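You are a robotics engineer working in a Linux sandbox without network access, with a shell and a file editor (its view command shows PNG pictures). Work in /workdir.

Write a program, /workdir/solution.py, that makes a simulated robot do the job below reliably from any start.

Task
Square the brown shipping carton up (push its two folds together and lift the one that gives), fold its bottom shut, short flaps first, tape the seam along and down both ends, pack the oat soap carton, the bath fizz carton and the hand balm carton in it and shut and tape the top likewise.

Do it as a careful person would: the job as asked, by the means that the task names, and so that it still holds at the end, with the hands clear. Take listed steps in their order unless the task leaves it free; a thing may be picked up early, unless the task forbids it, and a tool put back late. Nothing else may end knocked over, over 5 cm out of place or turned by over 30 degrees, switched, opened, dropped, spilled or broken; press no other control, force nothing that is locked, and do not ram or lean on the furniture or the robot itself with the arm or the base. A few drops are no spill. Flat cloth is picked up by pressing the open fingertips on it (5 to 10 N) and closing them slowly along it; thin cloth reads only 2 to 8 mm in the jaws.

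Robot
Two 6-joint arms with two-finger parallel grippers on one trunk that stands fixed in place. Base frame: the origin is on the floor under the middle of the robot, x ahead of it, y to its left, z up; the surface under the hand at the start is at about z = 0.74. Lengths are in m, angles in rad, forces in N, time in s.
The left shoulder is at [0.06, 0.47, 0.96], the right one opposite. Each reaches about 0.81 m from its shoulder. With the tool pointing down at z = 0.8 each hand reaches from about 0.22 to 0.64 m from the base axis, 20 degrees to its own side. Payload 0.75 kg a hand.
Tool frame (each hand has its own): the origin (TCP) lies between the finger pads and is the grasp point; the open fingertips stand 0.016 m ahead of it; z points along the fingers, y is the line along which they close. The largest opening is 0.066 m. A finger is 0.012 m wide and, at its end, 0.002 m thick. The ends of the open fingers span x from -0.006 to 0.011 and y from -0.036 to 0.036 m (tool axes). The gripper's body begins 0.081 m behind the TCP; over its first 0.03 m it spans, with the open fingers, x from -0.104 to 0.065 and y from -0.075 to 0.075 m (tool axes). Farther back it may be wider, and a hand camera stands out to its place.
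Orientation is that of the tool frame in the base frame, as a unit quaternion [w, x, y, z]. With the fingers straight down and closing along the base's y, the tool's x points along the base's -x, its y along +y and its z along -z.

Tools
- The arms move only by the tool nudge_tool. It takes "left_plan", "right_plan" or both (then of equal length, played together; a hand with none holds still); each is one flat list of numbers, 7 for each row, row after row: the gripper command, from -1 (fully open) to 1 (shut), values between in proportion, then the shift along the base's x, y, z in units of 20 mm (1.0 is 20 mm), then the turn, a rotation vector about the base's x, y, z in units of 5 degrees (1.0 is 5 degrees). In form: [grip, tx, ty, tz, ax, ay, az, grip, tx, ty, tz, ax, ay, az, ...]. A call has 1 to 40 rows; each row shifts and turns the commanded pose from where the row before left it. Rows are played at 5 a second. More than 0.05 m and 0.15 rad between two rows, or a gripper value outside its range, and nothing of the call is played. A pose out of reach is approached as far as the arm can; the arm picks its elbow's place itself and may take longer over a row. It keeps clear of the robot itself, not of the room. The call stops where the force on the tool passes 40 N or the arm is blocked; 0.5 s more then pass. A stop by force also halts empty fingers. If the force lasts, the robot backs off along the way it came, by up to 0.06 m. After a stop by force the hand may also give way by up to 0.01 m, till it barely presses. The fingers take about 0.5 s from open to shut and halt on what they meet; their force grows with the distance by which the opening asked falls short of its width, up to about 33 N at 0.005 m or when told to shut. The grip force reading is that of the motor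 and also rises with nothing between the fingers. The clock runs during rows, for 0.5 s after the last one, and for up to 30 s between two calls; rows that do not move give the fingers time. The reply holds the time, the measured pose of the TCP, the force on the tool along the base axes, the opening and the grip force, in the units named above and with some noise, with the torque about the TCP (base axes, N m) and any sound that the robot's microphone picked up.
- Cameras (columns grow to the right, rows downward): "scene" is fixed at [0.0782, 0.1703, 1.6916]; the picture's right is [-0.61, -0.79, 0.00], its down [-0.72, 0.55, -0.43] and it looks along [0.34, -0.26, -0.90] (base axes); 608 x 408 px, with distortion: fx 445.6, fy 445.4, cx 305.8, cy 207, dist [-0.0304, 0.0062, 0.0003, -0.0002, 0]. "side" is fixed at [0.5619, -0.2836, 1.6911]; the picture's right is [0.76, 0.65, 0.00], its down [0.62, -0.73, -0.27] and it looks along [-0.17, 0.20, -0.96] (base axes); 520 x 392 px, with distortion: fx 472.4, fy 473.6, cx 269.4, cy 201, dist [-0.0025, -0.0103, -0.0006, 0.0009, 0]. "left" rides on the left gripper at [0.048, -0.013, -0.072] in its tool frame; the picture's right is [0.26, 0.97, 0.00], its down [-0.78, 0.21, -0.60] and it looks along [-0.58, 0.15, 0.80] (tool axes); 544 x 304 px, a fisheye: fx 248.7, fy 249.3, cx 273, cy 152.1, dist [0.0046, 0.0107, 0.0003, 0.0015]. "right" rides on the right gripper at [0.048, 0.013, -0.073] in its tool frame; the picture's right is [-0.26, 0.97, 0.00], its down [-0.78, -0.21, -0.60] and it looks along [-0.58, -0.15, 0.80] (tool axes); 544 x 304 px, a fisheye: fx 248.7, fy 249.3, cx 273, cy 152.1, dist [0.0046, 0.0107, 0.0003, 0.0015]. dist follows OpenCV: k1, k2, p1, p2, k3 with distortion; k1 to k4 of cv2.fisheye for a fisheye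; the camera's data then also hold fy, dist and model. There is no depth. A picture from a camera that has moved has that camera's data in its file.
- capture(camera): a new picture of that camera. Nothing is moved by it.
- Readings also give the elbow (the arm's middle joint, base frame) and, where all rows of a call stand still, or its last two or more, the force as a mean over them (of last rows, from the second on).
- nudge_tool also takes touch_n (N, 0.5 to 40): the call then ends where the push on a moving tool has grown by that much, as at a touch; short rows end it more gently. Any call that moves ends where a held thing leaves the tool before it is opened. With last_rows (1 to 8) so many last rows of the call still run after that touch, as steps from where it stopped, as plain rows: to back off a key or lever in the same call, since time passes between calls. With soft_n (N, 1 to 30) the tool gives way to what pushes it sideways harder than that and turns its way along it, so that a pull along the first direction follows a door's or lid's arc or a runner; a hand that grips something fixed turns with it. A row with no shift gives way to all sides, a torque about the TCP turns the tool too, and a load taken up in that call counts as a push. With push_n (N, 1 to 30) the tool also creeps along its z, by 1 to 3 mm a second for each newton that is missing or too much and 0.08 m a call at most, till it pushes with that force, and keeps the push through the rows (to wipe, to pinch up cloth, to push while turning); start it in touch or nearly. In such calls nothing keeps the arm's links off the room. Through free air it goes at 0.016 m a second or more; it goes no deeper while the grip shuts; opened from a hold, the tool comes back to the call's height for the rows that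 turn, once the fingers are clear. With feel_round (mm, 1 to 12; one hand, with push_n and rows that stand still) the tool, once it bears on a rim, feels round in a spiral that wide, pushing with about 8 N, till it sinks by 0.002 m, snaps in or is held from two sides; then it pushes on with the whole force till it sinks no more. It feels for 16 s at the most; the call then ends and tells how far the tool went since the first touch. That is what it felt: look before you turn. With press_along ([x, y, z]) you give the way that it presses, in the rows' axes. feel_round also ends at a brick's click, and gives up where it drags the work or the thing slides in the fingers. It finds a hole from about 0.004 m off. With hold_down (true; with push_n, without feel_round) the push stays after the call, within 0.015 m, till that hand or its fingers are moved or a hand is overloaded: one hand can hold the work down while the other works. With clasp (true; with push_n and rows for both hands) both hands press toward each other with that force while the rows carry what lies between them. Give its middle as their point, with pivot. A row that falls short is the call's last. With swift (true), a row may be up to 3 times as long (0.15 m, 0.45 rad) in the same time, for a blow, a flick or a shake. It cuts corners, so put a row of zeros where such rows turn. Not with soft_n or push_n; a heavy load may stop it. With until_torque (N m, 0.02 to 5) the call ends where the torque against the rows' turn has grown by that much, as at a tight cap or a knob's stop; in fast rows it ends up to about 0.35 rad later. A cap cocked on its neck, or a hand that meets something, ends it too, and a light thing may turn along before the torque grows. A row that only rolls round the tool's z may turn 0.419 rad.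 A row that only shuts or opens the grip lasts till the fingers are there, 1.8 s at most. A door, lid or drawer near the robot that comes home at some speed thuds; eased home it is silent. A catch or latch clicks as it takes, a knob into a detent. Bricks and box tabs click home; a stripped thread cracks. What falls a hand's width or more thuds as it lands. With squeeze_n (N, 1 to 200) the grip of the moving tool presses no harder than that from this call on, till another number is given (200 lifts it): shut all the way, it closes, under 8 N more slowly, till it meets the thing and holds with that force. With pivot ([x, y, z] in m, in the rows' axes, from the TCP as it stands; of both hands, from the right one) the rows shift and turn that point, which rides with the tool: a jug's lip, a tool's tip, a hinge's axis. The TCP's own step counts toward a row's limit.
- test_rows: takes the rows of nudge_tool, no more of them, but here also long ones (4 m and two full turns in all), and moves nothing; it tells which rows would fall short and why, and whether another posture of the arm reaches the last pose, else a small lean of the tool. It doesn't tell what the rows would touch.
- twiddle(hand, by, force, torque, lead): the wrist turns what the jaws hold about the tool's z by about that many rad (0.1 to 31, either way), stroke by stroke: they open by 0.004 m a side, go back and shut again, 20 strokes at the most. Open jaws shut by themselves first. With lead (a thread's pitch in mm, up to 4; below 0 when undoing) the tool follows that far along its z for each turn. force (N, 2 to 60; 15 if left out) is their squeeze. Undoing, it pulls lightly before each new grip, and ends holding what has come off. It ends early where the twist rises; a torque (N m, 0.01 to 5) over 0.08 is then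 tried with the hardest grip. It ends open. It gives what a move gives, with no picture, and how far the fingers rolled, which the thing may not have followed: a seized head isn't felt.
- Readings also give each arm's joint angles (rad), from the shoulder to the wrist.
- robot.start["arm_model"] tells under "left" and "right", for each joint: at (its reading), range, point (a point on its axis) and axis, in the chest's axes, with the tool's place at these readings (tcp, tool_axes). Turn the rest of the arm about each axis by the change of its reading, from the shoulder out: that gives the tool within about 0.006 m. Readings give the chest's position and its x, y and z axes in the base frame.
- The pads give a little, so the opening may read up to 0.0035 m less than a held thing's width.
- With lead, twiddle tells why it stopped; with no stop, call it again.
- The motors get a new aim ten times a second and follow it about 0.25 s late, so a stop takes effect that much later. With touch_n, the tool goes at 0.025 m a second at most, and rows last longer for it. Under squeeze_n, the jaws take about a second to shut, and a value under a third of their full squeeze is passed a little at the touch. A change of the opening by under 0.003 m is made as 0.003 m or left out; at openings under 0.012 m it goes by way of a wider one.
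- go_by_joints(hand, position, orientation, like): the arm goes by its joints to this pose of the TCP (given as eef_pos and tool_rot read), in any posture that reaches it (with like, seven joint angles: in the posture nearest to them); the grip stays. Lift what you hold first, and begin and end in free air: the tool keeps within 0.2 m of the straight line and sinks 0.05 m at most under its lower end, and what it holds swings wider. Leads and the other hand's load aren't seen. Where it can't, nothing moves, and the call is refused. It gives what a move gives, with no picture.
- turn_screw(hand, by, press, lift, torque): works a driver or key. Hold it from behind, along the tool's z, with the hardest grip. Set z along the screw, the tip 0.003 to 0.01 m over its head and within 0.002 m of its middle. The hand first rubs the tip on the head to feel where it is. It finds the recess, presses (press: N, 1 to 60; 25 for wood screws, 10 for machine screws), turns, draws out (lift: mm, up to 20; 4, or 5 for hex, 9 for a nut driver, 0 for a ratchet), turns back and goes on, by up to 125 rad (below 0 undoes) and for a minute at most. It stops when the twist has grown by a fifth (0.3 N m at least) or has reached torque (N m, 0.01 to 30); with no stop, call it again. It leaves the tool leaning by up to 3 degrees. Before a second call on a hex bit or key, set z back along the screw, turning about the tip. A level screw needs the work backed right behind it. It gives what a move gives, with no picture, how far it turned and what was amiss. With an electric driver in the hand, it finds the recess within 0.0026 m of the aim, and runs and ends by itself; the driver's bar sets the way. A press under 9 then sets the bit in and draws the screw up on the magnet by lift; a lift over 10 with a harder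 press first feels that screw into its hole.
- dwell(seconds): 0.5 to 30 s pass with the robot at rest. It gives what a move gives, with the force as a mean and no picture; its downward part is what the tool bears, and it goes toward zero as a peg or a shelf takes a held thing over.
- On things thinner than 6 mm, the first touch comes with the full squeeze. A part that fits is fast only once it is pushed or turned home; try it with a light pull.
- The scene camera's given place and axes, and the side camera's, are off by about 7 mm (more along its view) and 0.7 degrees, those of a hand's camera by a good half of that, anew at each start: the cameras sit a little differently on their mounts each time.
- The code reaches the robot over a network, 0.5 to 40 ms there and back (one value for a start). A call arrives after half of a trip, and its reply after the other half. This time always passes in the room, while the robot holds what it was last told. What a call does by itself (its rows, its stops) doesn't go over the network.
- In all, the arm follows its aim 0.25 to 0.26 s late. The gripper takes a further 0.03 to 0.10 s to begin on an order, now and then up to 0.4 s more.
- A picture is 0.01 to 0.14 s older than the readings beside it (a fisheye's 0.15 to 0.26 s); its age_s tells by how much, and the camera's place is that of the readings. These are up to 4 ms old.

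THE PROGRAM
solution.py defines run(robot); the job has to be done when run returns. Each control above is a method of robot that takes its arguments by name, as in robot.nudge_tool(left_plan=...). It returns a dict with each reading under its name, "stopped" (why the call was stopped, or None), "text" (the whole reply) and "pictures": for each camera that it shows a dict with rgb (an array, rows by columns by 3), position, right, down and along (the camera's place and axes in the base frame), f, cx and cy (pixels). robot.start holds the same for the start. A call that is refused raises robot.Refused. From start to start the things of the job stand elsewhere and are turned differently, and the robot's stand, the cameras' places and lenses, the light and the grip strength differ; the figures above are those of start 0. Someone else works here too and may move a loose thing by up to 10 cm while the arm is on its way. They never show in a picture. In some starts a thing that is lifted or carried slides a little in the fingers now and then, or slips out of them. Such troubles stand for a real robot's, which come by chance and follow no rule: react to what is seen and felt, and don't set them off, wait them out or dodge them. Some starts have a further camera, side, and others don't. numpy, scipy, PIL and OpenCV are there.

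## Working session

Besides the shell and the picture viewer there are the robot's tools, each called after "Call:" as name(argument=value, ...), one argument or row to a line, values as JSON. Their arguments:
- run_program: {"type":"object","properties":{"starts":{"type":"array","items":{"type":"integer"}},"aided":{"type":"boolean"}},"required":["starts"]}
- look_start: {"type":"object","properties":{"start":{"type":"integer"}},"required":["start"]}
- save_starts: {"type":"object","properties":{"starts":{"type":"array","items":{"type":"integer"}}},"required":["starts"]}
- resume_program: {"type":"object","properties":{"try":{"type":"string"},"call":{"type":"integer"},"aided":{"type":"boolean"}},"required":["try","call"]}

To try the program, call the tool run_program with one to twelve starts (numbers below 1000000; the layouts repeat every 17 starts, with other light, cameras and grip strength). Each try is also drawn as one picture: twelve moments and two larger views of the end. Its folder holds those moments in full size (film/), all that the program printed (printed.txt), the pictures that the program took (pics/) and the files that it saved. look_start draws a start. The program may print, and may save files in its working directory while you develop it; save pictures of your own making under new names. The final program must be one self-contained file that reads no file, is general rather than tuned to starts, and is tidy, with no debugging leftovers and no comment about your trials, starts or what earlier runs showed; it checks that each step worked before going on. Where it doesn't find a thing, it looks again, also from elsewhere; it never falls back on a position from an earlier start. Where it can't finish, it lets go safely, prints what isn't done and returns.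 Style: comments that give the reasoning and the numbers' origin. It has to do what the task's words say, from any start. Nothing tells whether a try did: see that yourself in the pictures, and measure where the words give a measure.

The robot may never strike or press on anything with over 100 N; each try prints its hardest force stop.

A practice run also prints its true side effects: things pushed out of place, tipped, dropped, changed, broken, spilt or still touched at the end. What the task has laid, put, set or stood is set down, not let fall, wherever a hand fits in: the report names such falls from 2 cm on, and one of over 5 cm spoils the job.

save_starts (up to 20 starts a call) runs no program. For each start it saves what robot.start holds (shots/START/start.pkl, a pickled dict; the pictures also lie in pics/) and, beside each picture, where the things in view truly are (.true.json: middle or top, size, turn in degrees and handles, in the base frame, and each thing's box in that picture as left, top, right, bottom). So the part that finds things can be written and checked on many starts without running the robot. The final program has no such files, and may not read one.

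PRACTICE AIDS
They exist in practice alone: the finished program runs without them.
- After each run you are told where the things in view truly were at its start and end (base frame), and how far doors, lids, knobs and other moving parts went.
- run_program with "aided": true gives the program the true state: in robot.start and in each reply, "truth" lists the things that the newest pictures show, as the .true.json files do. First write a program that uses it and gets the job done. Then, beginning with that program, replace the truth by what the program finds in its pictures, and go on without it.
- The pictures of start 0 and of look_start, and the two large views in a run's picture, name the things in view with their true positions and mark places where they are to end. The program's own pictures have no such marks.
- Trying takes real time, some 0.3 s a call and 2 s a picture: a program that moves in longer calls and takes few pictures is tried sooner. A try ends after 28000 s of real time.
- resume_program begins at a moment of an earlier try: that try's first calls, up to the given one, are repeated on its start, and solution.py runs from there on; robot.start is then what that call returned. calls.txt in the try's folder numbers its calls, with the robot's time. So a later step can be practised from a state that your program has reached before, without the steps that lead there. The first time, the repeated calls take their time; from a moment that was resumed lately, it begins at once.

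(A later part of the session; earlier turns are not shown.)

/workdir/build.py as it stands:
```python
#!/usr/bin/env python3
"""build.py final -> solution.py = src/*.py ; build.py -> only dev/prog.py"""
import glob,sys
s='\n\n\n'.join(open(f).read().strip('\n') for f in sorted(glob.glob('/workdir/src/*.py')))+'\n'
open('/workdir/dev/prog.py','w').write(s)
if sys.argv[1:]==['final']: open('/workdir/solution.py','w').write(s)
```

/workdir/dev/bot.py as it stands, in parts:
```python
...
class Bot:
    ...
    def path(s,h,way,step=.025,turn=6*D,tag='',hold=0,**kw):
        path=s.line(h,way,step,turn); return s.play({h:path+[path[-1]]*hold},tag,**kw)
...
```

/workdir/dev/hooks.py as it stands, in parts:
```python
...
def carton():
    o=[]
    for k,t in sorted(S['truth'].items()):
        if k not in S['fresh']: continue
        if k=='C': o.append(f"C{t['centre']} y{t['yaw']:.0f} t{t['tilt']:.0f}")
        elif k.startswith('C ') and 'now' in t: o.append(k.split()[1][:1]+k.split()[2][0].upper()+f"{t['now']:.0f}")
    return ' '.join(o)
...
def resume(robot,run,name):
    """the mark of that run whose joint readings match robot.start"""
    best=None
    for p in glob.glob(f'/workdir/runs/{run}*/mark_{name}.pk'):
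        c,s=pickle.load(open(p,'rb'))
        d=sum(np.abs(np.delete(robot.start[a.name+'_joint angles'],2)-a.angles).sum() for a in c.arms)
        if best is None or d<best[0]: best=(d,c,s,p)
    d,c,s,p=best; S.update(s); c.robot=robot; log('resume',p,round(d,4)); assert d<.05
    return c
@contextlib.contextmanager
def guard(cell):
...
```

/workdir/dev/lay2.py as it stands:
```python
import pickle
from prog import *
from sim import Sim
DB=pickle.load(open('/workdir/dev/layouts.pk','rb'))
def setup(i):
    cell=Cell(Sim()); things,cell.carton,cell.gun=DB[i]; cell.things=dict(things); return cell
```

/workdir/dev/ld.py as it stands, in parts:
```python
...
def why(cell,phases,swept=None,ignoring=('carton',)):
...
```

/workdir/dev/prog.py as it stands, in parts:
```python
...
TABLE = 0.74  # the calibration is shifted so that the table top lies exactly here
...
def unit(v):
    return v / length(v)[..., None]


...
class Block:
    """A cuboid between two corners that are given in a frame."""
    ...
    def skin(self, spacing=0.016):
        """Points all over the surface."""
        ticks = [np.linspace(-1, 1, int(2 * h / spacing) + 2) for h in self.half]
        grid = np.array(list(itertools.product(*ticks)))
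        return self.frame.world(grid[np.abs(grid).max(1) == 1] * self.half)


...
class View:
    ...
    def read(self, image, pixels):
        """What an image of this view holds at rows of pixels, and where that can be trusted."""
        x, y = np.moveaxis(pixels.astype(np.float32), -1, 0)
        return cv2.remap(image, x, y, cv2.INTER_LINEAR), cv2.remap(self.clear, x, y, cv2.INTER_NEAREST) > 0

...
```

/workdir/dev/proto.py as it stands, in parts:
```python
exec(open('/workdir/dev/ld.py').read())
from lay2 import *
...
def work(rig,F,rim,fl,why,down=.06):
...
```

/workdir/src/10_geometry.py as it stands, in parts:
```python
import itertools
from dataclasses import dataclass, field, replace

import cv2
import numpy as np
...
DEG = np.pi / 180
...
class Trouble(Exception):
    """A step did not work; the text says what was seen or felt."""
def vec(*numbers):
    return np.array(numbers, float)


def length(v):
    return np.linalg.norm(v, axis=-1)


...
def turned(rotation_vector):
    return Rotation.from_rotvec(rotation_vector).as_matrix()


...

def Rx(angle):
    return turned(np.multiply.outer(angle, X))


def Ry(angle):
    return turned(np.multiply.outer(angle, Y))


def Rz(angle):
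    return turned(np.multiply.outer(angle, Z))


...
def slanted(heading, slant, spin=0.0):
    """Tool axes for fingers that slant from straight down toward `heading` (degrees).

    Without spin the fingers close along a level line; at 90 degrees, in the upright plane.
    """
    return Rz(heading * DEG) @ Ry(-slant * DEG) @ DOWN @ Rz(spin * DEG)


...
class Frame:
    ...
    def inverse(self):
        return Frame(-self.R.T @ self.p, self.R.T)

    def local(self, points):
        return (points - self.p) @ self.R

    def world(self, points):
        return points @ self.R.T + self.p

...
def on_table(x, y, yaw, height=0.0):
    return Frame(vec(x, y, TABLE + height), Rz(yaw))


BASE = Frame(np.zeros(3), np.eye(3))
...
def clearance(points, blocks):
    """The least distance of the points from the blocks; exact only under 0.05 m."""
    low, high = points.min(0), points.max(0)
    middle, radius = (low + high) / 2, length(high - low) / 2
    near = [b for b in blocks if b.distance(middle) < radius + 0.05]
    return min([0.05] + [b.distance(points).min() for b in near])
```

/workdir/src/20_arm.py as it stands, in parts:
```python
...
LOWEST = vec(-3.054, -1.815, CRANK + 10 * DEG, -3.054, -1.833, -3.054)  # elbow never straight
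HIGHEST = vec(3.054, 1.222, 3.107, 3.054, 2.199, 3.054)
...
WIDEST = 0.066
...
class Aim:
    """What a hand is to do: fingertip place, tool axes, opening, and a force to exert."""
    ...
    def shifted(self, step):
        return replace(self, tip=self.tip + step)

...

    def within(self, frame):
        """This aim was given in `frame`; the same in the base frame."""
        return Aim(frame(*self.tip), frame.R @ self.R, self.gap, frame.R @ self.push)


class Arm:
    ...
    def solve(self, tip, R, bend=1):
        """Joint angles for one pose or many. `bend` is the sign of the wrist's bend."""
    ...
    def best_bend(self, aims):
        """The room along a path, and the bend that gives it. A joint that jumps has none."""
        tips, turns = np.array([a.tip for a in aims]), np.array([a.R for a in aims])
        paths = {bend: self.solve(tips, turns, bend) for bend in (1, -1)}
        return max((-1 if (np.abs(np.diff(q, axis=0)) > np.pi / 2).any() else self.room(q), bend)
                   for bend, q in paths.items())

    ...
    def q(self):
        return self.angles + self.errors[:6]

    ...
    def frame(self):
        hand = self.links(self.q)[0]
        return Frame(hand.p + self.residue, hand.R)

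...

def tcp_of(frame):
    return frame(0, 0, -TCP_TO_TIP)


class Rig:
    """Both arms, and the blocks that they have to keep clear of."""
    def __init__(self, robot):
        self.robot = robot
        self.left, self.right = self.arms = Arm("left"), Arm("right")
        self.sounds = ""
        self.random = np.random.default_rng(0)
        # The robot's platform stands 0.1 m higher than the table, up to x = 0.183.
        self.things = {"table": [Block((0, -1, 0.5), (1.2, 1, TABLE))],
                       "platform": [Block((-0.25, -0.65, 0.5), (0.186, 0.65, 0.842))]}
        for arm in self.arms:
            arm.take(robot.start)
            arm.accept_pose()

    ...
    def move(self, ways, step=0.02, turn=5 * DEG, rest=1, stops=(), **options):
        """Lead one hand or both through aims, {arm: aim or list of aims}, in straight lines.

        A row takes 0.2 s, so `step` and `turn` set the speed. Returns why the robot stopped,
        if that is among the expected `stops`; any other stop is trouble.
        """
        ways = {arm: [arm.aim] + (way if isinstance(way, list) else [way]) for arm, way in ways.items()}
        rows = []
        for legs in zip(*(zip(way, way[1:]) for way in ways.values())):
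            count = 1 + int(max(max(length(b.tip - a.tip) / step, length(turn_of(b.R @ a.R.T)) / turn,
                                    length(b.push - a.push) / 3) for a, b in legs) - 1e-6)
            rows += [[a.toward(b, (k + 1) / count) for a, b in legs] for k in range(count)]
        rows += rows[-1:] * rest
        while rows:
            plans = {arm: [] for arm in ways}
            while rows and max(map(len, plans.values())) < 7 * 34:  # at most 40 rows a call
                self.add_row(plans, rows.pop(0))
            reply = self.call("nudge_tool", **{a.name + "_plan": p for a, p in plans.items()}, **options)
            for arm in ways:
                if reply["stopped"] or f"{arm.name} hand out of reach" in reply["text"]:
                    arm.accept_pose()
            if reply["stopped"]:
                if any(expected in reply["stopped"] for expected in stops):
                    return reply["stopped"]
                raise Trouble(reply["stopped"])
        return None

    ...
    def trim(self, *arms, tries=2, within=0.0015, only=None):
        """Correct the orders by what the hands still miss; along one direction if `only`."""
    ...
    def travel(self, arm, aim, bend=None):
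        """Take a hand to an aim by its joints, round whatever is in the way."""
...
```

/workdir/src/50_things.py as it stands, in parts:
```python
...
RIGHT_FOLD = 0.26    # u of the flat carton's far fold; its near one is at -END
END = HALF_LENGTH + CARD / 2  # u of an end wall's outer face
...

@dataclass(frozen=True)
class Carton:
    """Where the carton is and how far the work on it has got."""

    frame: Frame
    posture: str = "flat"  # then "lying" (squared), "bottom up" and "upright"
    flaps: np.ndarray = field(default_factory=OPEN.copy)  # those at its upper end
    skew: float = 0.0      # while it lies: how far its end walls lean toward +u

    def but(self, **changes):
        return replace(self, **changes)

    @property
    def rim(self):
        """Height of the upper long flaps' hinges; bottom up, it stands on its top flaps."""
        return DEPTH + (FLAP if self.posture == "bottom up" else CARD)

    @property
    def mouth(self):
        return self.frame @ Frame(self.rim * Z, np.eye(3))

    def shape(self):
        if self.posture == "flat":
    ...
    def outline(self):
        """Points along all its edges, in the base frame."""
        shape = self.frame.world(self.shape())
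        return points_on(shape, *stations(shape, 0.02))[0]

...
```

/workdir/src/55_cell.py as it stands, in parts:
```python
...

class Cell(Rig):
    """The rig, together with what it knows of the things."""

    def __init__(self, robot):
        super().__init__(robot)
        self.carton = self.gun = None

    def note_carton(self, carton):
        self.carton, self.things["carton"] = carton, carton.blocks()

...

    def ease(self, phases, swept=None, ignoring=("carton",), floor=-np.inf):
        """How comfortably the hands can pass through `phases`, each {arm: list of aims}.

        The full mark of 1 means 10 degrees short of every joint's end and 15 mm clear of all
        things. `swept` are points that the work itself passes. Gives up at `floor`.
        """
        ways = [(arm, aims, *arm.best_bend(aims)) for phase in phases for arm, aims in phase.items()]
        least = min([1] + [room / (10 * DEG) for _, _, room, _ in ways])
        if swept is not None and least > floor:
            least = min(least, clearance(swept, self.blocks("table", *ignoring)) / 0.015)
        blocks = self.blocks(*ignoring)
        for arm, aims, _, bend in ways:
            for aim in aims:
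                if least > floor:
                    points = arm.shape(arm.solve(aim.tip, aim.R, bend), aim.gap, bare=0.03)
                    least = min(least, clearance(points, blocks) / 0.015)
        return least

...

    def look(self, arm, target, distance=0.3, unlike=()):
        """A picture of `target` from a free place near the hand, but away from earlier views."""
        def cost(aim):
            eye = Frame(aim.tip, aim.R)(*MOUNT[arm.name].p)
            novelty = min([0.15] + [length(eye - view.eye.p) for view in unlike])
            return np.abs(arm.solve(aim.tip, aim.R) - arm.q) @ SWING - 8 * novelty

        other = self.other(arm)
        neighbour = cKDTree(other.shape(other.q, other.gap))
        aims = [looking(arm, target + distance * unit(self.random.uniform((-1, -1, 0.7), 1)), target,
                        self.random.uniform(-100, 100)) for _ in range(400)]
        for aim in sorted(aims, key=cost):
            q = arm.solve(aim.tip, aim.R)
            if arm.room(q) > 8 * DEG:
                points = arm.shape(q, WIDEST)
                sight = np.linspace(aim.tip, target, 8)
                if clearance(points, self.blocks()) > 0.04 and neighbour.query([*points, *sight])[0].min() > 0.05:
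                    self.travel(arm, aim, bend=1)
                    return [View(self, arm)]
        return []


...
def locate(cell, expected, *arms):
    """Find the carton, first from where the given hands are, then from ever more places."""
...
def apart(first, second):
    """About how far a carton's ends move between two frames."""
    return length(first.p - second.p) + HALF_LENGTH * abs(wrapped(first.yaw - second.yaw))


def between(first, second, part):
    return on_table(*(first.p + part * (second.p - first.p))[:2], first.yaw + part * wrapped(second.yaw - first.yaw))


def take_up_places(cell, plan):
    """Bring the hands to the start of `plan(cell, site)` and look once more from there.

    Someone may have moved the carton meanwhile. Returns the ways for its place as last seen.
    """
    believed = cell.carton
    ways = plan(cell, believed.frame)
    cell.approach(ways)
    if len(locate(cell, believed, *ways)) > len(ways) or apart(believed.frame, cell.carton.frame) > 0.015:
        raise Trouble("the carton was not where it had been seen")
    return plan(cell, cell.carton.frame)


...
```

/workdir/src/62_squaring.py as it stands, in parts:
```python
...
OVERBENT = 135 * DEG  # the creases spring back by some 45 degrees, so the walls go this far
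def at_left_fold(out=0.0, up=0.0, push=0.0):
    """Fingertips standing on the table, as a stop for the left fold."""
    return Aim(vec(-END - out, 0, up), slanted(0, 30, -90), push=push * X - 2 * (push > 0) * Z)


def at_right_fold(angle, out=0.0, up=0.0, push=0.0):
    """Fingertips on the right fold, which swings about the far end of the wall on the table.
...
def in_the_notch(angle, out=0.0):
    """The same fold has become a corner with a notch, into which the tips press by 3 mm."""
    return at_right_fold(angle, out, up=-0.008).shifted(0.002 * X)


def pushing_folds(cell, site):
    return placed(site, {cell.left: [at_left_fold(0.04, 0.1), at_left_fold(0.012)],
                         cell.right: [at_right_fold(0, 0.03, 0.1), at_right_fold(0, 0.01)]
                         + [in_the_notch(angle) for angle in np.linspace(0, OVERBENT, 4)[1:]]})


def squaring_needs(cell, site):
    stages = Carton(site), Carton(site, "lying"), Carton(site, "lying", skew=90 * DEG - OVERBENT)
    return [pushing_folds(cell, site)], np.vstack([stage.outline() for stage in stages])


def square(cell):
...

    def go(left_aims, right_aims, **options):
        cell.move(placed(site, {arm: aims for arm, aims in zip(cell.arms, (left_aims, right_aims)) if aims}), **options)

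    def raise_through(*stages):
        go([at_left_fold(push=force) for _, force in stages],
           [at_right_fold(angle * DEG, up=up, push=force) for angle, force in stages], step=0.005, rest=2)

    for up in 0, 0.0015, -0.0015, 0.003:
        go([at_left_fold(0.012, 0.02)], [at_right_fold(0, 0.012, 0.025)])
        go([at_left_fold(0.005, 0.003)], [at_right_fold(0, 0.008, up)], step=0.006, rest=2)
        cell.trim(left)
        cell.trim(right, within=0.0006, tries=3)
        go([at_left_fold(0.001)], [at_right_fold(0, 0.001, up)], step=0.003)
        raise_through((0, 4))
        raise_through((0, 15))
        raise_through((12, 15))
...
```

```bash
cd /workdir; python3 - <<'E'
p='/workdir/src/20_arm.py'; s=open(p).read()
s=s.replace('''    def within(self, frame):
        """This aim was given in `frame`; the same in the base frame."""
        return Aim(frame(*self.tip), frame.R @ self.R, self.gap, frame.R @ self.push)
''','''    def within(self, frame, swivel=0.0, spin=0.0):
        """This aim was given in `frame`; the same in the base frame. The hand may also be
        turned (degrees) about the upright through its tips, and about its own axis."""
        R = Rz(swivel * DEG) @ self.R @ Rz(spin * DEG) if swivel or spin else self.R
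        return Aim(frame(*self.tip), frame.R @ R, self.gap, frame.R @ self.push)
''')
open(p,'w').write(s)
p='/workdir/src/10_geometry.py'; s=open(p).read()
s=s.replace('''def Rx(angle):
    return turned(np.multiply.outer(angle, X))


def Ry(angle):
    return turned(np.multiply.outer(angle, Y))


def Rz(angle):
    return turned(np.multiply.outer(angle, Z))
''','''def turn_about(k, angle):
    """The turn about axis k, for one angle or an array of them."""
    R = np.zeros(np.shape(angle) + (3, 3))
    R[..., k, k], R[..., k - 1, k - 2], R[..., k - 2, k - 1] = 1, np.sin(angle), -np.sin(angle)
    R[..., k - 1, k - 1] = R[..., k - 2, k - 2] = np.cos(angle)
    return R


Rx, Ry, Rz = (partial(turn_about, k) for k in range(3))
''').replace("from dataclasses import dataclass, field, replace\n","from dataclasses import dataclass, field, replace\nfrom functools import partial\n")
open(p,'w').write(s)
p='/workdir/src/50_things.py'; s=open(p).read()
s=s.replace('''        """Points along all its edges, in the base frame."""
        shape = self.frame.world(self.shape())
''','''        """Points along all its edges."""
        shape = self.frame.world(self.shape())
''')
open(p,'w').write(s)

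p='/workdir/src/55_cell.py'; s=open(p).read()
a=s.index('    def ease('); b=s.index('    def look(')
s=s[:a]+'''    def judge(self, way, site, enough=1.0, floor=-np.inf):
        """The best style for a way at a site: its ease, the style, and the wrist's bend.

        An ease of 1 means 10 degrees short of every joint's end and 15 mm clear of all things.
        The search ends at `enough`, and spends no time on what is under `floor`.
        """
        arm, blocks, best = way.arm, self.blocks(*way.touches), (floor, None, None)
        for style in itertools.product(way.swivels, way.spins):
            aims = [aim.within(site, *style) for aim in way.aims]
            room, bend = arm.best_bend(aims)
            ease = room / (10 * DEG)
            for aim in aims:
                if ease > best[0]:
                    points = arm.shape(arm.solve(aim.tip, aim.R, bend), aim.gap, bare=0.03)
                    ease = min(ease, clearance(points, blocks) / 0.015)
            if ease > best[0]:
                best = ease, style, bend
            if ease >= enough:
                break
        return best

    def ease(self, needs, site, floor=-np.inf):
        """The least ease among the ways and the swept room of `needs`, up to 1."""
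        least = min(1, clearance(site.world(needs.swept), self.blocks("table", "carton")) / 0.015)
        for way in needs.ways:
            if least > floor:
                least = min(least, self.judge(way, site, least, floor)[0])
        return least

'''+s[b:]
s=s.replace('''class Cell(Rig):
''','''@dataclass(frozen=True)
class Way:
    """The aims that a hand will pass, in the frame of its work. It may take any style among
    the `swivels` and `spins` (see `Aim.within`), and come close to the things it `touches`."""

    arm: Arm
    aims: list
    swivels: tuple = (0,)
    spins: tuple = (0,)
    touches: tuple = ("carton",)


@dataclass(frozen=True)
class Needs:
    """What a step needs of the carton's site: ways for the hands, and room for `swept` points."""

    ways: list
    swept: np.ndarray


class Cell(Rig):
''')
a=s.index('def take_up_places')
s=s[:a]+'''class Stance:
    """Hands that have gone to the first aims of their ways, and now work in the site's frame."""

    def __init__(self, cell, site, *ways):
        self.cell, self.site, self.styles = cell, site, {}
        choices = [cell.judge(way, site, enough=1.5) for way in ways]
        if min(ease for ease, _, _ in choices) <= 0:
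            raise Trouble("the hands have no room there")
        for way, (_, style, bend) in zip(ways, choices):
            self.styles[way.arm] = style
            cell.travel(way.arm, way.aims[0].within(site, *style), bend)

    def move(self, ways, **options):
        return self.cell.move({arm: [aim.within(self.site, *self.styles[arm]) for aim in listed(way)]
                               for arm, way in ways.items()}, **options)

    def tip(self, arm):
        return self.site.local(arm.tip)


def stand_by(cell, *ways):
    """Take a stance at the carton and look once more: someone may have moved it meanwhile."""
    stance = Stance(cell, cell.carton.frame, *ways)
    if len(locate(cell, cell.carton, *stance.styles)) > len(ways) or apart(stance.site, cell.carton.frame) > 0.015:
        raise Trouble("the carton was not where it had been seen")
    stance.site = cell.carton.frame
    return stance
'''
open(p,'w').write(s)
p='/workdir/src/20_arm.py'; s=open(p).read()
s=s.replace("(way if isinstance(way, list) else [way])","listed(way)").replace('''def tcp_of(frame):''','''def listed(way):
    return way if isinstance(way, list) else [way]


def tcp_of(frame):''')
open(p,'w').write(s)
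E
cat > src/60_moving.py <<'E'
# ======================================================================================
# Moving the carton. The two arms share only a small part of the table, so each step first
# has the carton brought to a site that suits it.
#
# A fingertip has a good hold on card when it points within 16 degrees of square at it, or
# when it is tipped so far that the finger's back touches. In between it slides.
# ======================================================================================

SWIVELS, EITHER_WAY = (0, -12, 12, -24, 24), (0, 180)


def shifting(cell, goal):
    """The ways that slide the carton to `goal`, in the frame of its present site.

    Each goes: above, near, touching, along in six stages, and back out in three. The flat
    carton is dragged under the right fingertips; else the fingers' backs clasp the end walls.
    """
    start, ways = cell.carton.frame, []
    stages = [start.inverse() @ between(start, goal, part) for part in np.linspace(0, 1, 6)]
    for arm in [cell.right] if cell.carton.posture == "flat" else cell.arms:
        if cell.carton.posture == "flat":
            out, swivels = Z, (0, -45, 45, 90)
            touch = Aim(vec((RIGHT_FOLD - END) / 2, 0, 0.012), slanted(90, 0), WIDEST)
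        else:
            out, swivels = arm.side * X, SWIVELS
            touch = Aim(END * out + 0.08 * Z, slanted(90 + 90 * arm.side, 35, 90 * arm.side))
        coming = [touch.shifted(0.04 * out + 0.08 * Z), touch.shifted(0.015 * out), touch]
        along = [touch.but(push=-7 * out).within(stage) for stage in stages]
        ways.append(Way(arm, coming + along + [aim.within(stages[-1]) for aim in coming[::-1]], swivels, EITHER_WAY))
    return ways


def shift(cell, goal):
    """Slide the carton over the table to `goal`, and look where it has got to."""
    stance = stand_by(cell, *shifting(cell, goal))
    ways = shifting(cell, goal)
    stance.move({way.arm: way.aims[1] for way in ways}, rest=2)
    cell.trim(*stance.styles, tries=1)
    stance.move({way.arm: way.aims[2:-2] for way in ways}, step=0.008, turn=2.5 * DEG)
    stance.move({way.arm: way.aims[-2:] for way in ways}, step=0.015, rest=0)
    cell.note_carton(cell.carton.but(frame=goal))
    locate(cell, cell.carton, *stance.styles)


def choose_site(cell, needs, usual):
    """A site with good ease that is not needlessly far, found by a random climb, and its ease."""
    here, best = cell.carton.frame, (-np.inf, None, None)
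    # One hand cannot turn the flat carton: it only twists on the card.
    turnable = cell.carton.posture != "flat"
    outline = here.local(cell.carton.outline())
    for k, scale in enumerate(np.geomspace(1, 0.1, 300)):
        near = (here, usual)[k] if k < 2 else best[1]
        x, y, yaw = (*near.p[:2], near.yaw) + (k >= 2) * scale * cell.random.normal(size=3) * (0.04, 0.04, 12 * DEG)
        site = on_table(x, y, yaw if turnable else here.yaw)
        floor = best[0] + apart(here, site)
        ease = cell.ease(needs, site, floor) if floor < 1 else floor
        if ease > floor:
            # The way there needs only half as much ease as the work.
            passed = [here.local(between(here, site, part).world(outline)) for part in (0.5, 0.75)]
            ease = min(ease, 2 * cell.ease(Needs(shifting(cell, site), np.vstack(passed)), here, floor / 2))
        if ease > floor:
            best = ease - apart(here, site), site, ease
    return best[1:]


def bring(cell, needs, usual):
    """See to it that the carton stands where `needs` are met; `usual` is a first guess at that."""
    for _ in range(5):
        now = cell.ease(needs, cell.carton.frame)
        site, best = choose_site(cell, needs, usual) if now < 0.7 else (None, 0)
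        if now > max(0.15, 0.6 * best):
            return
        if best < 0.15:
            break
        shift(cell, site)
    raise Trouble("there is no room to work on the carton")
E
python3 - <<'E'
p='/workdir/src/62_squaring.py'; s=open(p).read()
a=s.index('def pushing_folds'); b=s.index('    for up in 0,')
s=s[:a]+'''def squaring_needs(cell):
    stages = Carton(BASE), Carton(BASE, "lying"), Carton(BASE, "lying", skew=90 * DEG - OVERBENT)
    rising = [in_the_notch(angle) for angle in np.linspace(0, OVERBENT, 4)[1:]]
    return Needs([Way(cell.left, [at_left_fold(0.04, 0.1), at_left_fold(0.012)], SWIVELS, EITHER_WAY),
                  Way(cell.right, [at_right_fold(0, 0.03, 0.1), at_right_fold(0, 0.012), *rising], SWIVELS[:3], EITHER_WAY)],
                 np.vstack([stage.outline() for stage in stages]))


def square(cell):
    """Push the folds together, lift the right one, and bend the walls on past square."""
    left, right = cell.arms
    needs = squaring_needs(cell)
    bring(cell, needs, on_table(0.38, -0.15, -85 * DEG))
    stance = stand_by(cell, *needs.ways)

    def raise_through(*stages):
        stance.move({left: [at_left_fold(push=force) for _, force in stages],
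                     right: [at_right_fold(angle * DEG, up=up, push=force) for angle, force in stages]}, step=0.005, rest=2)

    for up in 0, 0.0015, -0.0015, 0.003:
        stance.move({left: at_left_fold(0.012, 0.02), right: at_right_fold(0, 0.012, 0.025)})
        stance.move({left: at_left_fold(0.005, 0.003), right: at_right_fold(0, 0.008, up)}, step=0.006, rest=2)
        cell.trim(left)
        cell.trim(right, within=0.0006, tries=3)
        stance.move({left: at_left_fold(0.001), right: at_right_fold(0, 0.001, up)}, step=0.003)
        raise_through((0, 4))
        raise_through((0, 15))
        raise_through((12, 15))
        # A fold that gives rises with the tips; else they stay below, or slip in over it.
        if length(right.tip - right.aim.tip) < 0.02:
            break
        stance.move({left: at_left_fold(0.005, 0.003), right: at_right_fold(0, 0.012, 0.04)})
    else:
        raise Trouble("the fold did not give")
    raise_through((20, 9), (30, 5), (45, 3), (60, 2))
    stance.move({left: [at_left_fold()] * 2, right: [at_right_fold(72 * DEG, up=-0.004), in_the_notch(84 * DEG)]}, step=0.005)
    stance.move({left: [at_left_fold(0.03, 0.03), at_left_fold(0.09, 0.25)]}, rest=0)
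    stance.move({right: [in_the_notch(angle) for angle in np.linspace(84 * DEG, OVERBENT, 9)]}, step=0.007, rest=4)
    stance.move({right: [in_the_notch(angle, out) for angle, out in zip(np.linspace(OVERBENT, 70 * DEG, 7),
                                                                        np.geomspace(0.001, 0.06, 7))]}, step=0.01)
    cell.note_carton(Carton(stance.site, "lying"))
    locate(cell, cell.carton)
'''
open(p,'w').write(s)
p='/workdir/dev/ld.py'; s=open(p).read()
s=s[:s.index('def why')]+'''def why(cell,needs,site):
    o=[]
    for n_,way in enumerate(needs.ways):
        arm=way.arm; e,style,b=cell.judge(way,site); aims=[a.within(site,*style) for a in way.aims]
        room,b=arm.best_bend(aims); q=np.array([arm.solve(a.tip,a.R,b) for a in aims])-arm.errors[:6]
        m=np.minimum(q-LOWEST,HIGHEST-q); m[:,4]=np.minimum(m[:,4],abs(q[:,4])); k,j=np.unravel_index(m.argmin(),m.shape)
        w=[(room/10/DEG,f'{arm.name[0]}{n_}.{k}q{j+1}')]
        for k,a in enumerate(aims):
            P=arm.shape(arm.solve(a.tip,a.R,b),a.gap,bare=.03)
            w+=[(clearance(P,B)/.015,f'{arm.name[0]}{n_}.{k}-{n[:5]}') for n,B in cell.things.items() if n not in way.touches]
        o.append(min(w))
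    o+=[(clearance(site.world(needs.swept),B)/.015,f'C-{n[:5]}') for n,B in cell.things.items() if n not in ('carton','table')]
    return ' '.join(f'{n}:{e:.1f}' for e,n in sorted(o)[:3] if e<1) or 'ok'
def fs(F): return f'({F.p[0]*1e3:.0f} {F.p[1]*1e3:.0f} {F.yaw/DEG:.0f})'
'''
open(p,'w').write(s)
E
./build.py; cat > /tmp/a.py <<'E'
exec(open('/workdir/dev/ld.py').read())
from lay2 import *
print(np.abs(Rx(.3)@Ry(.4)@Rz(.5)-turned(.3*X)@turned(.4*Y)@turned(.5*Z)).max())
for i in range(17):
    c=setup(i); c.note_carton(Carton(c.carton.frame)); t=time.time(); here=c.carton.frame; N=squaring_needs(c)
    site,e=choose_site(c,N,on_table(.38,-.15,-85*DEG))
    print(i,fs(here),f'{c.ease(N,here):.2f} ->',fs(site),f'{e:.2f} {time.time()-t:.1f}s',why(c,N,site),[c.judge(w,site)[1] for w in N.ways])
E
python3 /tmp/a.py
```

```text
2.220446049250313e-16
0 (378 -53 -85) -0.01 -> (375 -83 -85) 1.00 2.3s ok [(24, 180), (0, 0)]
1 (404 -140 -52) -0.38 -> (417 -168 -52) 0.44 0.3s C-leafl:0.4 C-platf:0.4 [(0, 0), (-12, 180)]
2 (314 -236 -69) -3.05 -> (371 -187 -69) -0.28 0.3s C-platf:-0.3 C-leafl:-0.3 C-bath :0.5 [(24, 0), (0, 180)]
3 (438 -174 -111) -0.00 -> (415 -152 -111) 1.00 0.3s ok [(24, 0), (0, 0)]
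4 (489 -208 -84) 0.28 -> (410 -160 -84) 1.00 2.9s ok [(24, 180), (0, 0)]
5 (496 -200 -85) 0.29 -> (422 -219 -85) 1.00 0.9s ok [(24, 180), (0, 0)]
6 (359 -246 -78) 0.77 -> (363 -246 -78) 1.00 0.1s ok [(0, 0), (0, 0)]
7 (455 -163 -102) -0.23 -> (406 -194 -102) 1.00 0.8s ok [(24, 180), (0, 0)]
8 (402 -78 -75) 0.92 -> (390 -44 -75) 1.00 1.7s ok [(0, 0), (12, 0)]
9 (434 -185 -95) 0.06 -> (416 -158 -95) 1.00 1.2s ok [(0, 0), (-12, 180)]
10 (438 -119 -95) 0.62 -> (424 -136 -95) 1.00 1.8s ok [(24, 180), (0, 0)]
11 (441 -160 -120) -1.15 -> (414 -152 -120) 0.07 0.5s C-bath :0.1 l0.1q2:0.1 C-platf:0.1 [(24, 0), (12, 0)]
12 (454 -172 -101) 0.22 -> (459 -168 -101) 0.24 2.2s l0.1q2:0.2 C-oat s:0.9 [(12, 0), (0, 0)]
13 (468 -112 -105) 0.18 -> (453 -142 -105) 1.00 0.7s ok [(24, 180), (0, 0)]
14 (429 -244 -113) -1.14 -> (404 -166 -113) 0.78 0.4s C-hand :0.8 l0.1q2:0.8 C-platf:0.8 [(24, 0), (0, 0)]
15 (341 -115 -116) -4.14 -> (437 63 -116) -1.85 2.1s C-leafl:-1.3 l0.1-hand :-0.8 C-bath :-0.6 [(24, 0), (12, 0)]
16 (351 -189 -96) 0.77 -> (353 -196 -96) 1.00 1.0s ok [(0, 180), (0, 0)]
```

```bash
cd /workdir; cat > src/60_moving.py <<'E'
# ======================================================================================
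# Moving the carton. The two arms share only a small part of the table, so each step first
# has the carton brought to a site that suits it.
#
# A fingertip has a good hold on card when it points within 16 degrees of square at it, or
# when it is tipped so far that the finger's back touches. In between it slides.
# ======================================================================================

SWIVELS, EITHER_WAY = (0, -12, 12, -24, 24), (0, 180)


def sliding(cell, goal, arm, touch, push, swivels=SWIVELS):
    """A hand's way while the carton slides to `goal`, in the frame of its present site:
    above, near, touching, pushing along in stages, and back out."""
    start = cell.carton.frame
    stages = [start.inverse() @ between(start, goal, part) for part in np.linspace(0, 1, 5)]
    coming = [touch.shifted(0.08 * Z - 0.04 * unit(push)), touch.shifted(-0.015 * unit(push)), touch]
    along = [touch.but(push=push).within(stage) for stage in stages]
    return Way(arm, coming + along + [aim.within(stages[-1]) for aim in coming[::-1]], swivels, EITHER_WAY)


def dragging(cell, goal):
    """The flat carton under the right fingertips. They cannot turn it; they only twist on it."""
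    touch = Aim(vec((RIGHT_FOLD - END) / 2, 0, 0.012), slanted(90, 0), WIDEST)
    return [sliding(cell, goal, cell.right, touch, -7 * Z, (0, -45, 45, 90))]


def clasping(cell, goal):
    """The carton's ends between the backs of the fingers, below where the tape comes."""
    if cell.carton.posture == "flat":
        spots = (-END, 0.002, 32), (RIGHT_FOLD, 0.002, 25)
    else:
        spots = (-END, 0.08, 35), (END, 0.08, 35)
    return [sliding(cell, goal, arm, Aim(vec(u, 0, z), slanted(90 + 90 * arm.side, slant, 90 * arm.side)), -6 * arm.side * X)
            for arm, (u, z, slant) in zip(cell.arms, spots)]


def shift(cell, goal, means):
    """Slide the carton over the table to `goal`, and look where it has got to."""
    stance = stand_by(cell, *means(cell, goal))
    ways = means(cell, goal)
    stance.move({way.arm: way.aims[1] for way in ways}, rest=2)
    cell.trim(*stance.styles, tries=1)
    stance.move({way.arm: way.aims[2:-2] for way in ways}, step=0.008, turn=2.5 * DEG)
    stance.move({way.arm: way.aims[-2:] for way in ways}, step=0.015, rest=0)
    cell.note_carton(cell.carton.but(frame=goal))
    locate(cell, cell.carton, *stance.styles)


def choose_site(cell, needs, means):
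    """A site with good ease that is not needlessly far, and its ease: by trying at random,
    first round the usual site and then ever closer round the best one."""
    here, best = cell.carton.frame, (-np.inf, None, None)
    outline = here.local(cell.carton.outline())
    for k, scale in enumerate([0, *[1] * 80, *np.geomspace(1, 0.1, 250)]):
        near = needs.usual if k <= 80 else best[1]
        x, y, yaw = (*near.p[:2], near.yaw) + scale * cell.random.normal(size=3) * (0.04, 0.04, 12 * DEG)
        site = on_table(x, y, here.yaw if means is dragging else yaw)
        floor = best[0] + apart(here, site)
        ease = cell.ease(needs, site, floor) if floor < 1 else floor
        if ease > floor:
            # The way there needs only half as much ease as the work.
            passed = [here.local(between(here, site, part).world(outline)) for part in (0.5, 0.75)]
            ease = min(ease, 2 * cell.ease(Needs(means(cell, site), np.vstack(passed)), here, floor / 2))
        if ease > floor:
            best = ease - apart(here, site), site, ease
    return best[1:]


def bring(cell, needs, means=clasping, least=0.15):
    """Try to have the carton stand where `needs` are met with at least that ease."""
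    for _ in range(5):
        now = cell.ease(needs, cell.carton.frame)
        site, best = choose_site(cell, needs, means) if now < 0.7 else (None, 0)
        if now > max(least, 0.6 * best) or best < least:
            break
        shift(cell, site, means)
    return cell.ease(needs, cell.carton.frame) > least
E
python3 - <<'E'
p='/workdir/src/55_cell.py'; s=open(p).read()
s=s.replace('''    """What a step needs of the carton's site: ways for the hands, and room for `swept` points."""

    ways: list
    swept: np.ndarray
''','''    """What a step needs of the carton's site: ways for the hands, and room for `swept` points.
    The search for a site begins at the `usual` one, which follows from the arms' reach."""

    ways: list
    swept: np.ndarray
    usual: Frame = None
''')
open(p,'w').write(s)
p='/workdir/src/20_arm.py'; s=open(p).read()
s=s.replace("# The robot's platform stands 0.1 m higher than the table, up to x = 0.183.","# The robot's platform overhangs the table, 0.1 m higher, up to x = 0.183.").replace("Block((-0.25, -0.65, 0.5), (0.186, 0.65, 0.842))","Block((-0.25, -0.65, 0.77), (0.186, 0.65, 0.842))")
open(p,'w').write(s)
p='/workdir/src/62_squaring.py'; s=open(p).read()
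s=s.replace('''    stages = Carton(BASE), Carton(BASE, "lying"), Carton(BASE, "lying", skew=90 * DEG - OVERBENT)
''','''    stages = [Carton(on_table(0, 0, 0), "lying", skew=90 * DEG - angle) for angle in DEG * vec(2, 20, 40, 90, 135)]
''').replace("np.vstack([stage.outline() for stage in stages]))","np.vstack([stage.outline() for stage in stages]) - TABLE * Z, on_table(0.39, -0.16, -85 * DEG))").replace('Carton(on_table(0, 0, 0), "lying"','Carton(BASE, "lying"').replace(" - TABLE * Z, on_table",", on_table")
s=s.replace('''    bring(cell, needs, on_table(0.38, -0.15, -85 * DEG))
''','''    if not bring(cell, needs, dragging, least=0.4):
        # It has to be turned as well, which takes both hands: first drag it into their reach.
        bring(cell, Needs(clasping(cell, cell.carton.frame), Carton(BASE).outline(), needs.usual), dragging)
        bring(cell, needs)
''')
open(p,'w').write(s)
import pickle,sys
sys.path.insert(0,'/workdir/dev')
p='/workdir/dev/lay2.py'; s=open(p).read()
s=s.replace("cell.things=dict(things);","cell.things={**things,'platform':cell.things['platform']}; cell.note_carton(Carton(cell.carton.frame));")
open(p,'w').write(s)
p='/workdir/dev/hooks.py'; s=open(p).read()
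s=s.replace("assert d<.05\n","assert d<.05\n    c.things['platform']=Rig(robot).things['platform']\n")
open(p,'w').write(s)
E
./build.py; cat > /tmp/a.py <<'E'
exec(open('/workdir/dev/ld.py').read())
from lay2 import *
def shift(c,goal,means): print('  ',means.__name__,fs(goal),end=''); c.note_carton(c.carton.but(frame=goal))
prog.shift=shift
for i in range(17):
    cell=c=setup(i); t=time.time(); here=c.carton.frame; N=needs=squaring_needs(c); print(i,fs(here),end='')
    if not bring(cell, needs, dragging, least=0.4):
        bring(cell, Needs(clasping(cell, cell.carton.frame), Carton(BASE).outline(), needs.usual), dragging)
        bring(cell, needs)
    site=c.carton.frame
    print(f' {c.ease(N,site):.2f} {time.time()-t:.1f}s',why(c,N,site),[c.judge(w,site)[1] for w in N.ways])
E
python3 /tmp/a.py
```

```text
0 (378 -53 -85)   dragging (375 -83 -85) 1.00 2.3s ok [(24, 180), (0, 0)]
1 (404 -140 -52)   clasping (409 -140 -61) 1.00 1.2s ok [(0, 0), (0, 0)]
2 (314 -236 -69)   clasping (369 -225 -76) 0.75 6.3s C-leafl:0.8 r1.1-gun:0.8 C-platf:1.0 [(24, 0), (12, 0)]
3 (438 -174 -111)   dragging (415 -152 -111) 1.00 0.5s ok [(24, 0), (0, 0)]
4 (489 -208 -84)   dragging (411 -161 -84) 1.00 3.0s ok [(24, 180), (0, 0)]
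5 (496 -200 -85)   dragging (423 -222 -85) 1.00 1.2s ok [(24, 180), (0, 0)]
6 (359 -246 -78) 0.77 0.0s C-platf:0.8 [(0, 0), (0, 0)]
7 (455 -163 -102)   dragging (405 -193 -102) 1.00 1.2s ok [(24, 180), (0, 0)]
8 (402 -78 -75) 0.92 0.1s r1.1-gun:0.9 [(0, 0), (-12, 0)]
9 (434 -185 -95)   dragging (412 -162 -95) 1.00 1.2s ok [(0, 0), (-12, 0)]
10 (438 -119 -95) 0.62 1.8s l0.1q2:0.6 [(-24, 0), (0, 0)]
11 (441 -160 -120)   dragging (407 -150 -120)   clasping (395 -194 -109) 0.68 10.2s l0.1-bath :0.7 C-platf:0.9 [(24, 0), (0, 0)]
12 (454 -172 -101)   dragging (369 -227 -101) 0.96 1.7s l0.1q2:1.0 C-platf:1.0 [(24, 180), (0, 0)]
13 (468 -112 -105)   dragging (451 -142 -105) 1.00 0.7s ok [(24, 180), (0, 0)]
14 (429 -244 -113)   dragging (404 -167 -113) 0.79 0.6s l0.1q2:0.8 C-hand :0.8 C-platf:0.8 [(24, 0), (0, 0)]
15 (341 -115 -116) -2.22 18.0s C-platf:-2.2 r1.1-platf:-1.4 C-leafl:0.4 [(-12, 180), (12, 0)]
16 (351 -189 -96) 0.77 0.1s l0.1q2:0.8 C-platf:0.9 [(-24, 0), (0, 0)]
```

```bash
cd /workdir; cat >> dev/ld.py <<'E'
def plan_view(cell,extra=(),name='/workdir/v/m.png',ret=False):
    im=np.full((600,900,3),255,np.uint8); px=lambda p:(int(350-p[1]*700),int(600-p[0]*700))
    for n,B in cell.things.items():
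        if n=='table': continue
        for b in B:
            for p in b.skin(.01):
                if p[2]>.735: cv2.circle(im,px(p),0,(0,0,0) if p[2]<.77 else(190,190,190),-1)
    for P,col in extra:
        for p in P: cv2.circle(im,px(p),1,col,-1)
    if ret: return im
    cv2.imwrite(name,im)
E
cat > /tmp/a.py <<'E'
exec(open('/workdir/dev/ld.py').read())
from lay2 import *
cell=c=setup(15); N=squaring_needs(c); K=Needs(clasping(cell, cell.carton.frame), Carton(BASE).outline(), N.usual)
site,e=choose_site(c,K,dragging); print(fs(site),e,why(c,K,site))
for x in(.36,.38,.40,.42):
    print(x,[why(c,K,on_table(x,y,-116*DEG)) for y in(-.08,-.11,-.14)])
w=K.ways[1]; F=on_table(.39,-.11,-116*DEG); e,st,b=c.judge(w,F); a=w.aims[2].within(F,*st)
plan_view(c,[(c.carton.but(frame=F).outline(),(0,0,255)),(w.arm.shape(w.arm.solve(a.tip,a.R,b),0),(255,0,0))])
E
python3 /tmp/a.py
```

```text
(341 -115 -116) -0.5676149071041044 r1.2-platf:-0.6 C-leafl:0.9 l0.2q2:0.9
0.36 ['r1.2-platf:-0.6 C-leafl:-0.2 l0.2q2:0.5', 'r1.2-platf:-0.6 C-leafl:-0.2 l0.1-bath :0.7', 'r1.2-platf:-0.6 C-leafl:-0.2']
0.38 ['C-leafl:-1.4 C-board:0.3 r1.1-platf:0.5', 'C-leafl:-1.4 r1.9-platf:0.5 l0.1-bath :0.8', 'C-leafl:-1.3 r1.9-platf:0.5']
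0.4 ['C-leafl:-2.5 C-board:0.3 l0.1-hand :0.6', 'C-leafl:-2.5 l0.1-bath :0.6', 'C-leafl:-2.5']
0.42 ['C-leafl:-3.2 l0.9-hand :0.4 C-board:0.8', 'C-leafl:-3.4 l0.1-bath :0.8', 'C-leafl:-3.4 l0.2q2:0.7']
```

View /workdir/v/m.png

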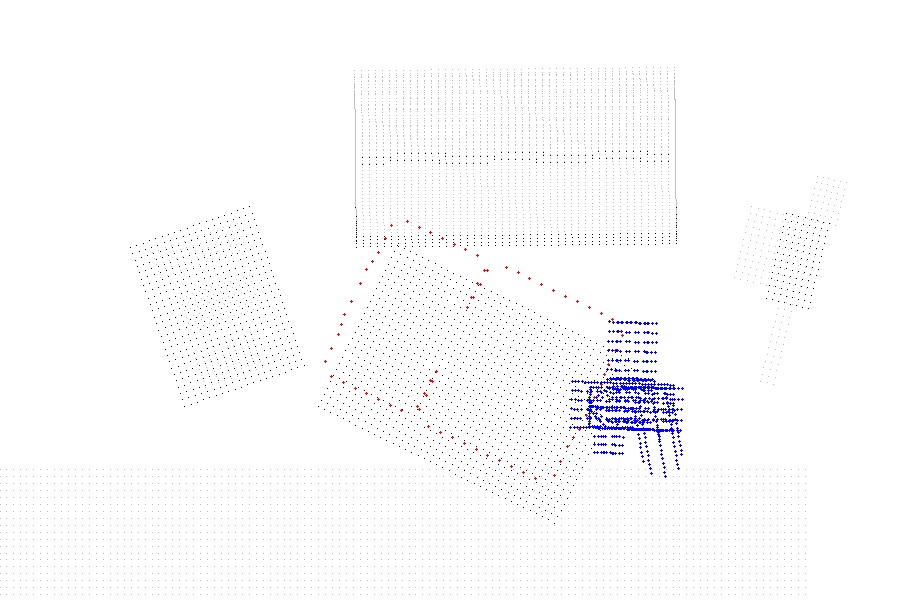

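```bash
cd /workdir; python3 - <<'E'
p='/workdir/src/60_moving.py'; s=open(p).read()
s=s.replace('''    if cell.carton.posture == "flat":
        spots = (-END, 0.002, 32), (RIGHT_FOLD, 0.002, 25)
    else:
        spots = (-END, 0.08, 35), (END, 0.08, 35)
    return [sliding(cell, goal, arm, Aim(vec(u, 0, z), slanted(90 + 90 * arm.side, slant, 90 * arm.side)), -6 * arm.side * X)
            for arm, (u, z, slant) in zip(cell.arms, spots)]
''','''    spots = (vec(-END, 0, 0.08), 35), (vec(END, 0, 0.08), 35)
    if cell.carton.posture == "flat":  # off the middle, where the platform leaves the right hand room
        spots = (vec(-END, 0, 0.002), 32), (vec(RIGHT_FOLD, 0.04, 0.002), 25)
    squeeze = 6 * unit(spots[0][0] - spots[1][0])
    return [sliding(cell, goal, arm, Aim(tip, slanted(90 + 90 * arm.side, slant, 90 * arm.side)), arm.side * squeeze)
            for arm, (tip, slant) in zip(cell.arms, spots)]
''')
open(p,'w').write(s)
E
./build.py; cat > /tmp/a.py <<'E'
exec(open('/workdir/dev/ld.py').read())
from lay2 import *
def shift(c,goal,means): print('  ',means.__name__,fs(goal),end=''); c.note_carton(c.carton.but(frame=goal))
prog.shift=shift
for i in (1,2,11,15):
  for seed in range(2):
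    cell=c=setup(i); c.random=np.random.default_rng(seed); t=time.time(); here=c.carton.frame; N=needs=squaring_needs(c); print(i,fs(here),end='')
    if not bring(cell, needs, dragging, least=0.4):
        bring(cell, Needs(clasping(cell, cell.carton.frame), Carton(BASE).outline(), needs.usual), dragging)
        bring(cell, needs)
    site=c.carton.frame
    print(f' {c.ease(N,site):.2f} {time.time()-t:.1f}s',why(c,N,site),[c.judge(w,site)[1] for w in N.ways])
E
python3 /tmp/a.py
```

```text
1 (404 -140 -52)   clasping (409 -140 -61) 1.00 1.2s ok [(0, 0), (0, 0)]
1 (404 -140 -52)   clasping (408 -142 -62) 1.00 1.0s ok [(0, 0), (0, 0)]
2 (314 -236 -69)   clasping (368 -231 -76) 0.70 9.2s r1.1-gun:0.7 C-leafl:0.7 C-platf:1.0 [(-12, 0), (12, 0)]
2 (314 -236 -69)   clasping (367 -226 -76) 0.75 5.4s r1.1-gun:0.8 C-leafl:0.8 C-platf:0.9 [(24, 0), (12, 0)]
11 (441 -160 -120)   dragging (384 -169 -120)   clasping (398 -201 -105) 0.79 7.3s l0.1-bath :0.8 C-gun:0.8 [(24, 0), (0, 0)]
11 (441 -160 -120)   dragging (384 -170 -120)   clasping (353 -211 -95) 0.80 7.5s C-gun:0.8 [(24, 180), (0, 0)]
15 (341 -115 -116)   dragging (346 -146 -116)   clasping (345 -145 -94) 1.00 11.0s ok [(0, 0), (0, 0)]
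15 (341 -115 -116)   dragging (346 -113 -116)   clasping (346 -121 -90) 1.00 11.6s ok [(-24, 0), (0, 0)]
```

Call:
resume_program(
  try="044_start13",
  call=68,
  aided=true,
)

```text
start 13: the program ran to its end; ended at 159 s after 59 calls; force stops 0; side effects: none; picture: runs/047_start13/film.png
truly, at the start (base frame, m): oat soap carton middle [0.352, 0.143, 0.764], turned -63.0 degrees; brown shipping carton inside top [0.427, -0.095, 0.818], turned -104.0 degrees; bath fizz carton middle [0.432, 0.166, 0.768], turned -63.0 degrees; hand balm carton middle [0.501, 0.207, 0.765], turned -63.0 degrees; brown shipping carton back bottom flap middle [0.347, -0.229, 0.751], turned to 0.0 degrees (shut 90.0, open 0.0); brown shipping carton front bottom flap middle [0.384, -0.084, 0.742], turned to 0.0 degrees (shut 90.0, open 0.0); brown shipping carton back wall middle [0.433, -0.251, 0.751], turned to 178.0 degrees (shut 90.0, open 0.0); brown shipping carton left bottom flap middle [0.397, -0.051, 0.748], turned to 0.0 degrees (shut 90.0, open 0.0); brown shipping carton left wall middle [0.479, -0.072, 0.748], turned to 2.0 degrees (shut 90.0, open 0.0); green work board middle [0.427, 0.17, 0.744], turned -63.0 degrees; brown shipping carton back top flap middle [0.519, -0.273, 0.751], turned to 0.0 degrees (shut 90.0, open 0.0); brown shipping carton front top flap middle [0.556, -0.128, 0.742], turned to 0.0 degrees (shut 90.0, open 0.0); brown shipping carton left top flap middle [0.561, -0.093, 0.748], turned to 0.0 degrees (shut 90.0, open 0.0)
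truly, at the end (base frame, m): brown shipping carton middle [0.45, 0.021, 0.768], turned -96.0 degrees; oat soap carton middle [0.352, 0.143, 0.764], turned -63.0 degrees; brown shipping carton inside top [0.404, 0.007, 0.843], turned -96.0 degrees; bath fizz carton middle [0.432, 0.166, 0.768], turned -63.0 degrees; hand balm carton middle [0.501, 0.207, 0.765], turned -63.0 degrees; brown shipping carton left wall middle [0.453, 0.054, 0.813], turned to 25.0 degrees (shut 90.0, open 0.0); brown shipping carton left bottom flap middle [0.369, 0.063, 0.813], turned to 0.2 degrees (shut 90.0, open 0.0); brown shipping carton back wall middle [0.435, -0.126, 0.801], turned to 155.0 degrees (shut 90.0, open 0.0); brown shipping carton back bottom flap middle [0.346, -0.117, 0.801], turned to -0.7 degrees (shut 90.0, open 0.0); brown shipping carton back top flap middle [0.523, -0.135, 0.801], turned to -0.8 degrees (shut 90.0, open 0.0); brown shipping carton left top flap middle [0.538, 0.045, 0.813], turned to 0.2 degrees (shut 90.0, open 0.0); brown shipping carton front bottom flap middle [0.362, 0.03, 0.769], turned to 0.3 degrees (shut 90.0, open 0.0); brown shipping carton front top flap middle [0.538, 0.012, 0.769], turned to 1.0 degrees (shut 90.0, open 0.0); green work board middle [0.427, 0.17, 0.744], turned -63.0 degrees; carton leaflet middle [0.725, -0.082, 0.873], turned -92.0 degrees; red tape gun middle [0.453, -0.524, 0.769], turned -6.0 degrees
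truly, parts that move: brown shipping carton back bottom flap turns from 90 (shut) to 0 (open) degrees: 0 at the start, -0.7 to 0 on the way, -0.7 at the end; brown shipping carton front bottom flap turns from 90 (shut) to 0 (open) degrees: 0 at the start, 0 to 0.3 on the way, 0.3 at the end; brown shipping carton back wall turns from 90 (shut) to 0 (open) degrees: 178 at the start, 99.5 to 178 on the way, 155 at the end; brown shipping carton left bottom flap turns from 90 (shut) to 0 (open) degrees: 0 at the start, 0 to 0.2 on the way, 0.2 at the end; brown shipping carton left wall turns from 90 (shut) to 0 (open) degrees: 2 at the start, 2 to 80.5 on the way, 25 at the end; brown shipping carton back top flap turns from 90 (shut) to 0 (open) degrees: 0 at the start, -0.8 to 0 on the way, -0.8 at the end; brown shipping carton front top flap turns from 90 (shut) to 0 (open) degrees: 0 at the start, 0 to 1 on the way, 1 at the end; brown shipping carton left top flap turns from 90 (shut) to 0 (open) degrees: 0 at the start, 0 to 0.2 on the way, 0.2 at the end
TROUBLE cannot find the carton lying
```

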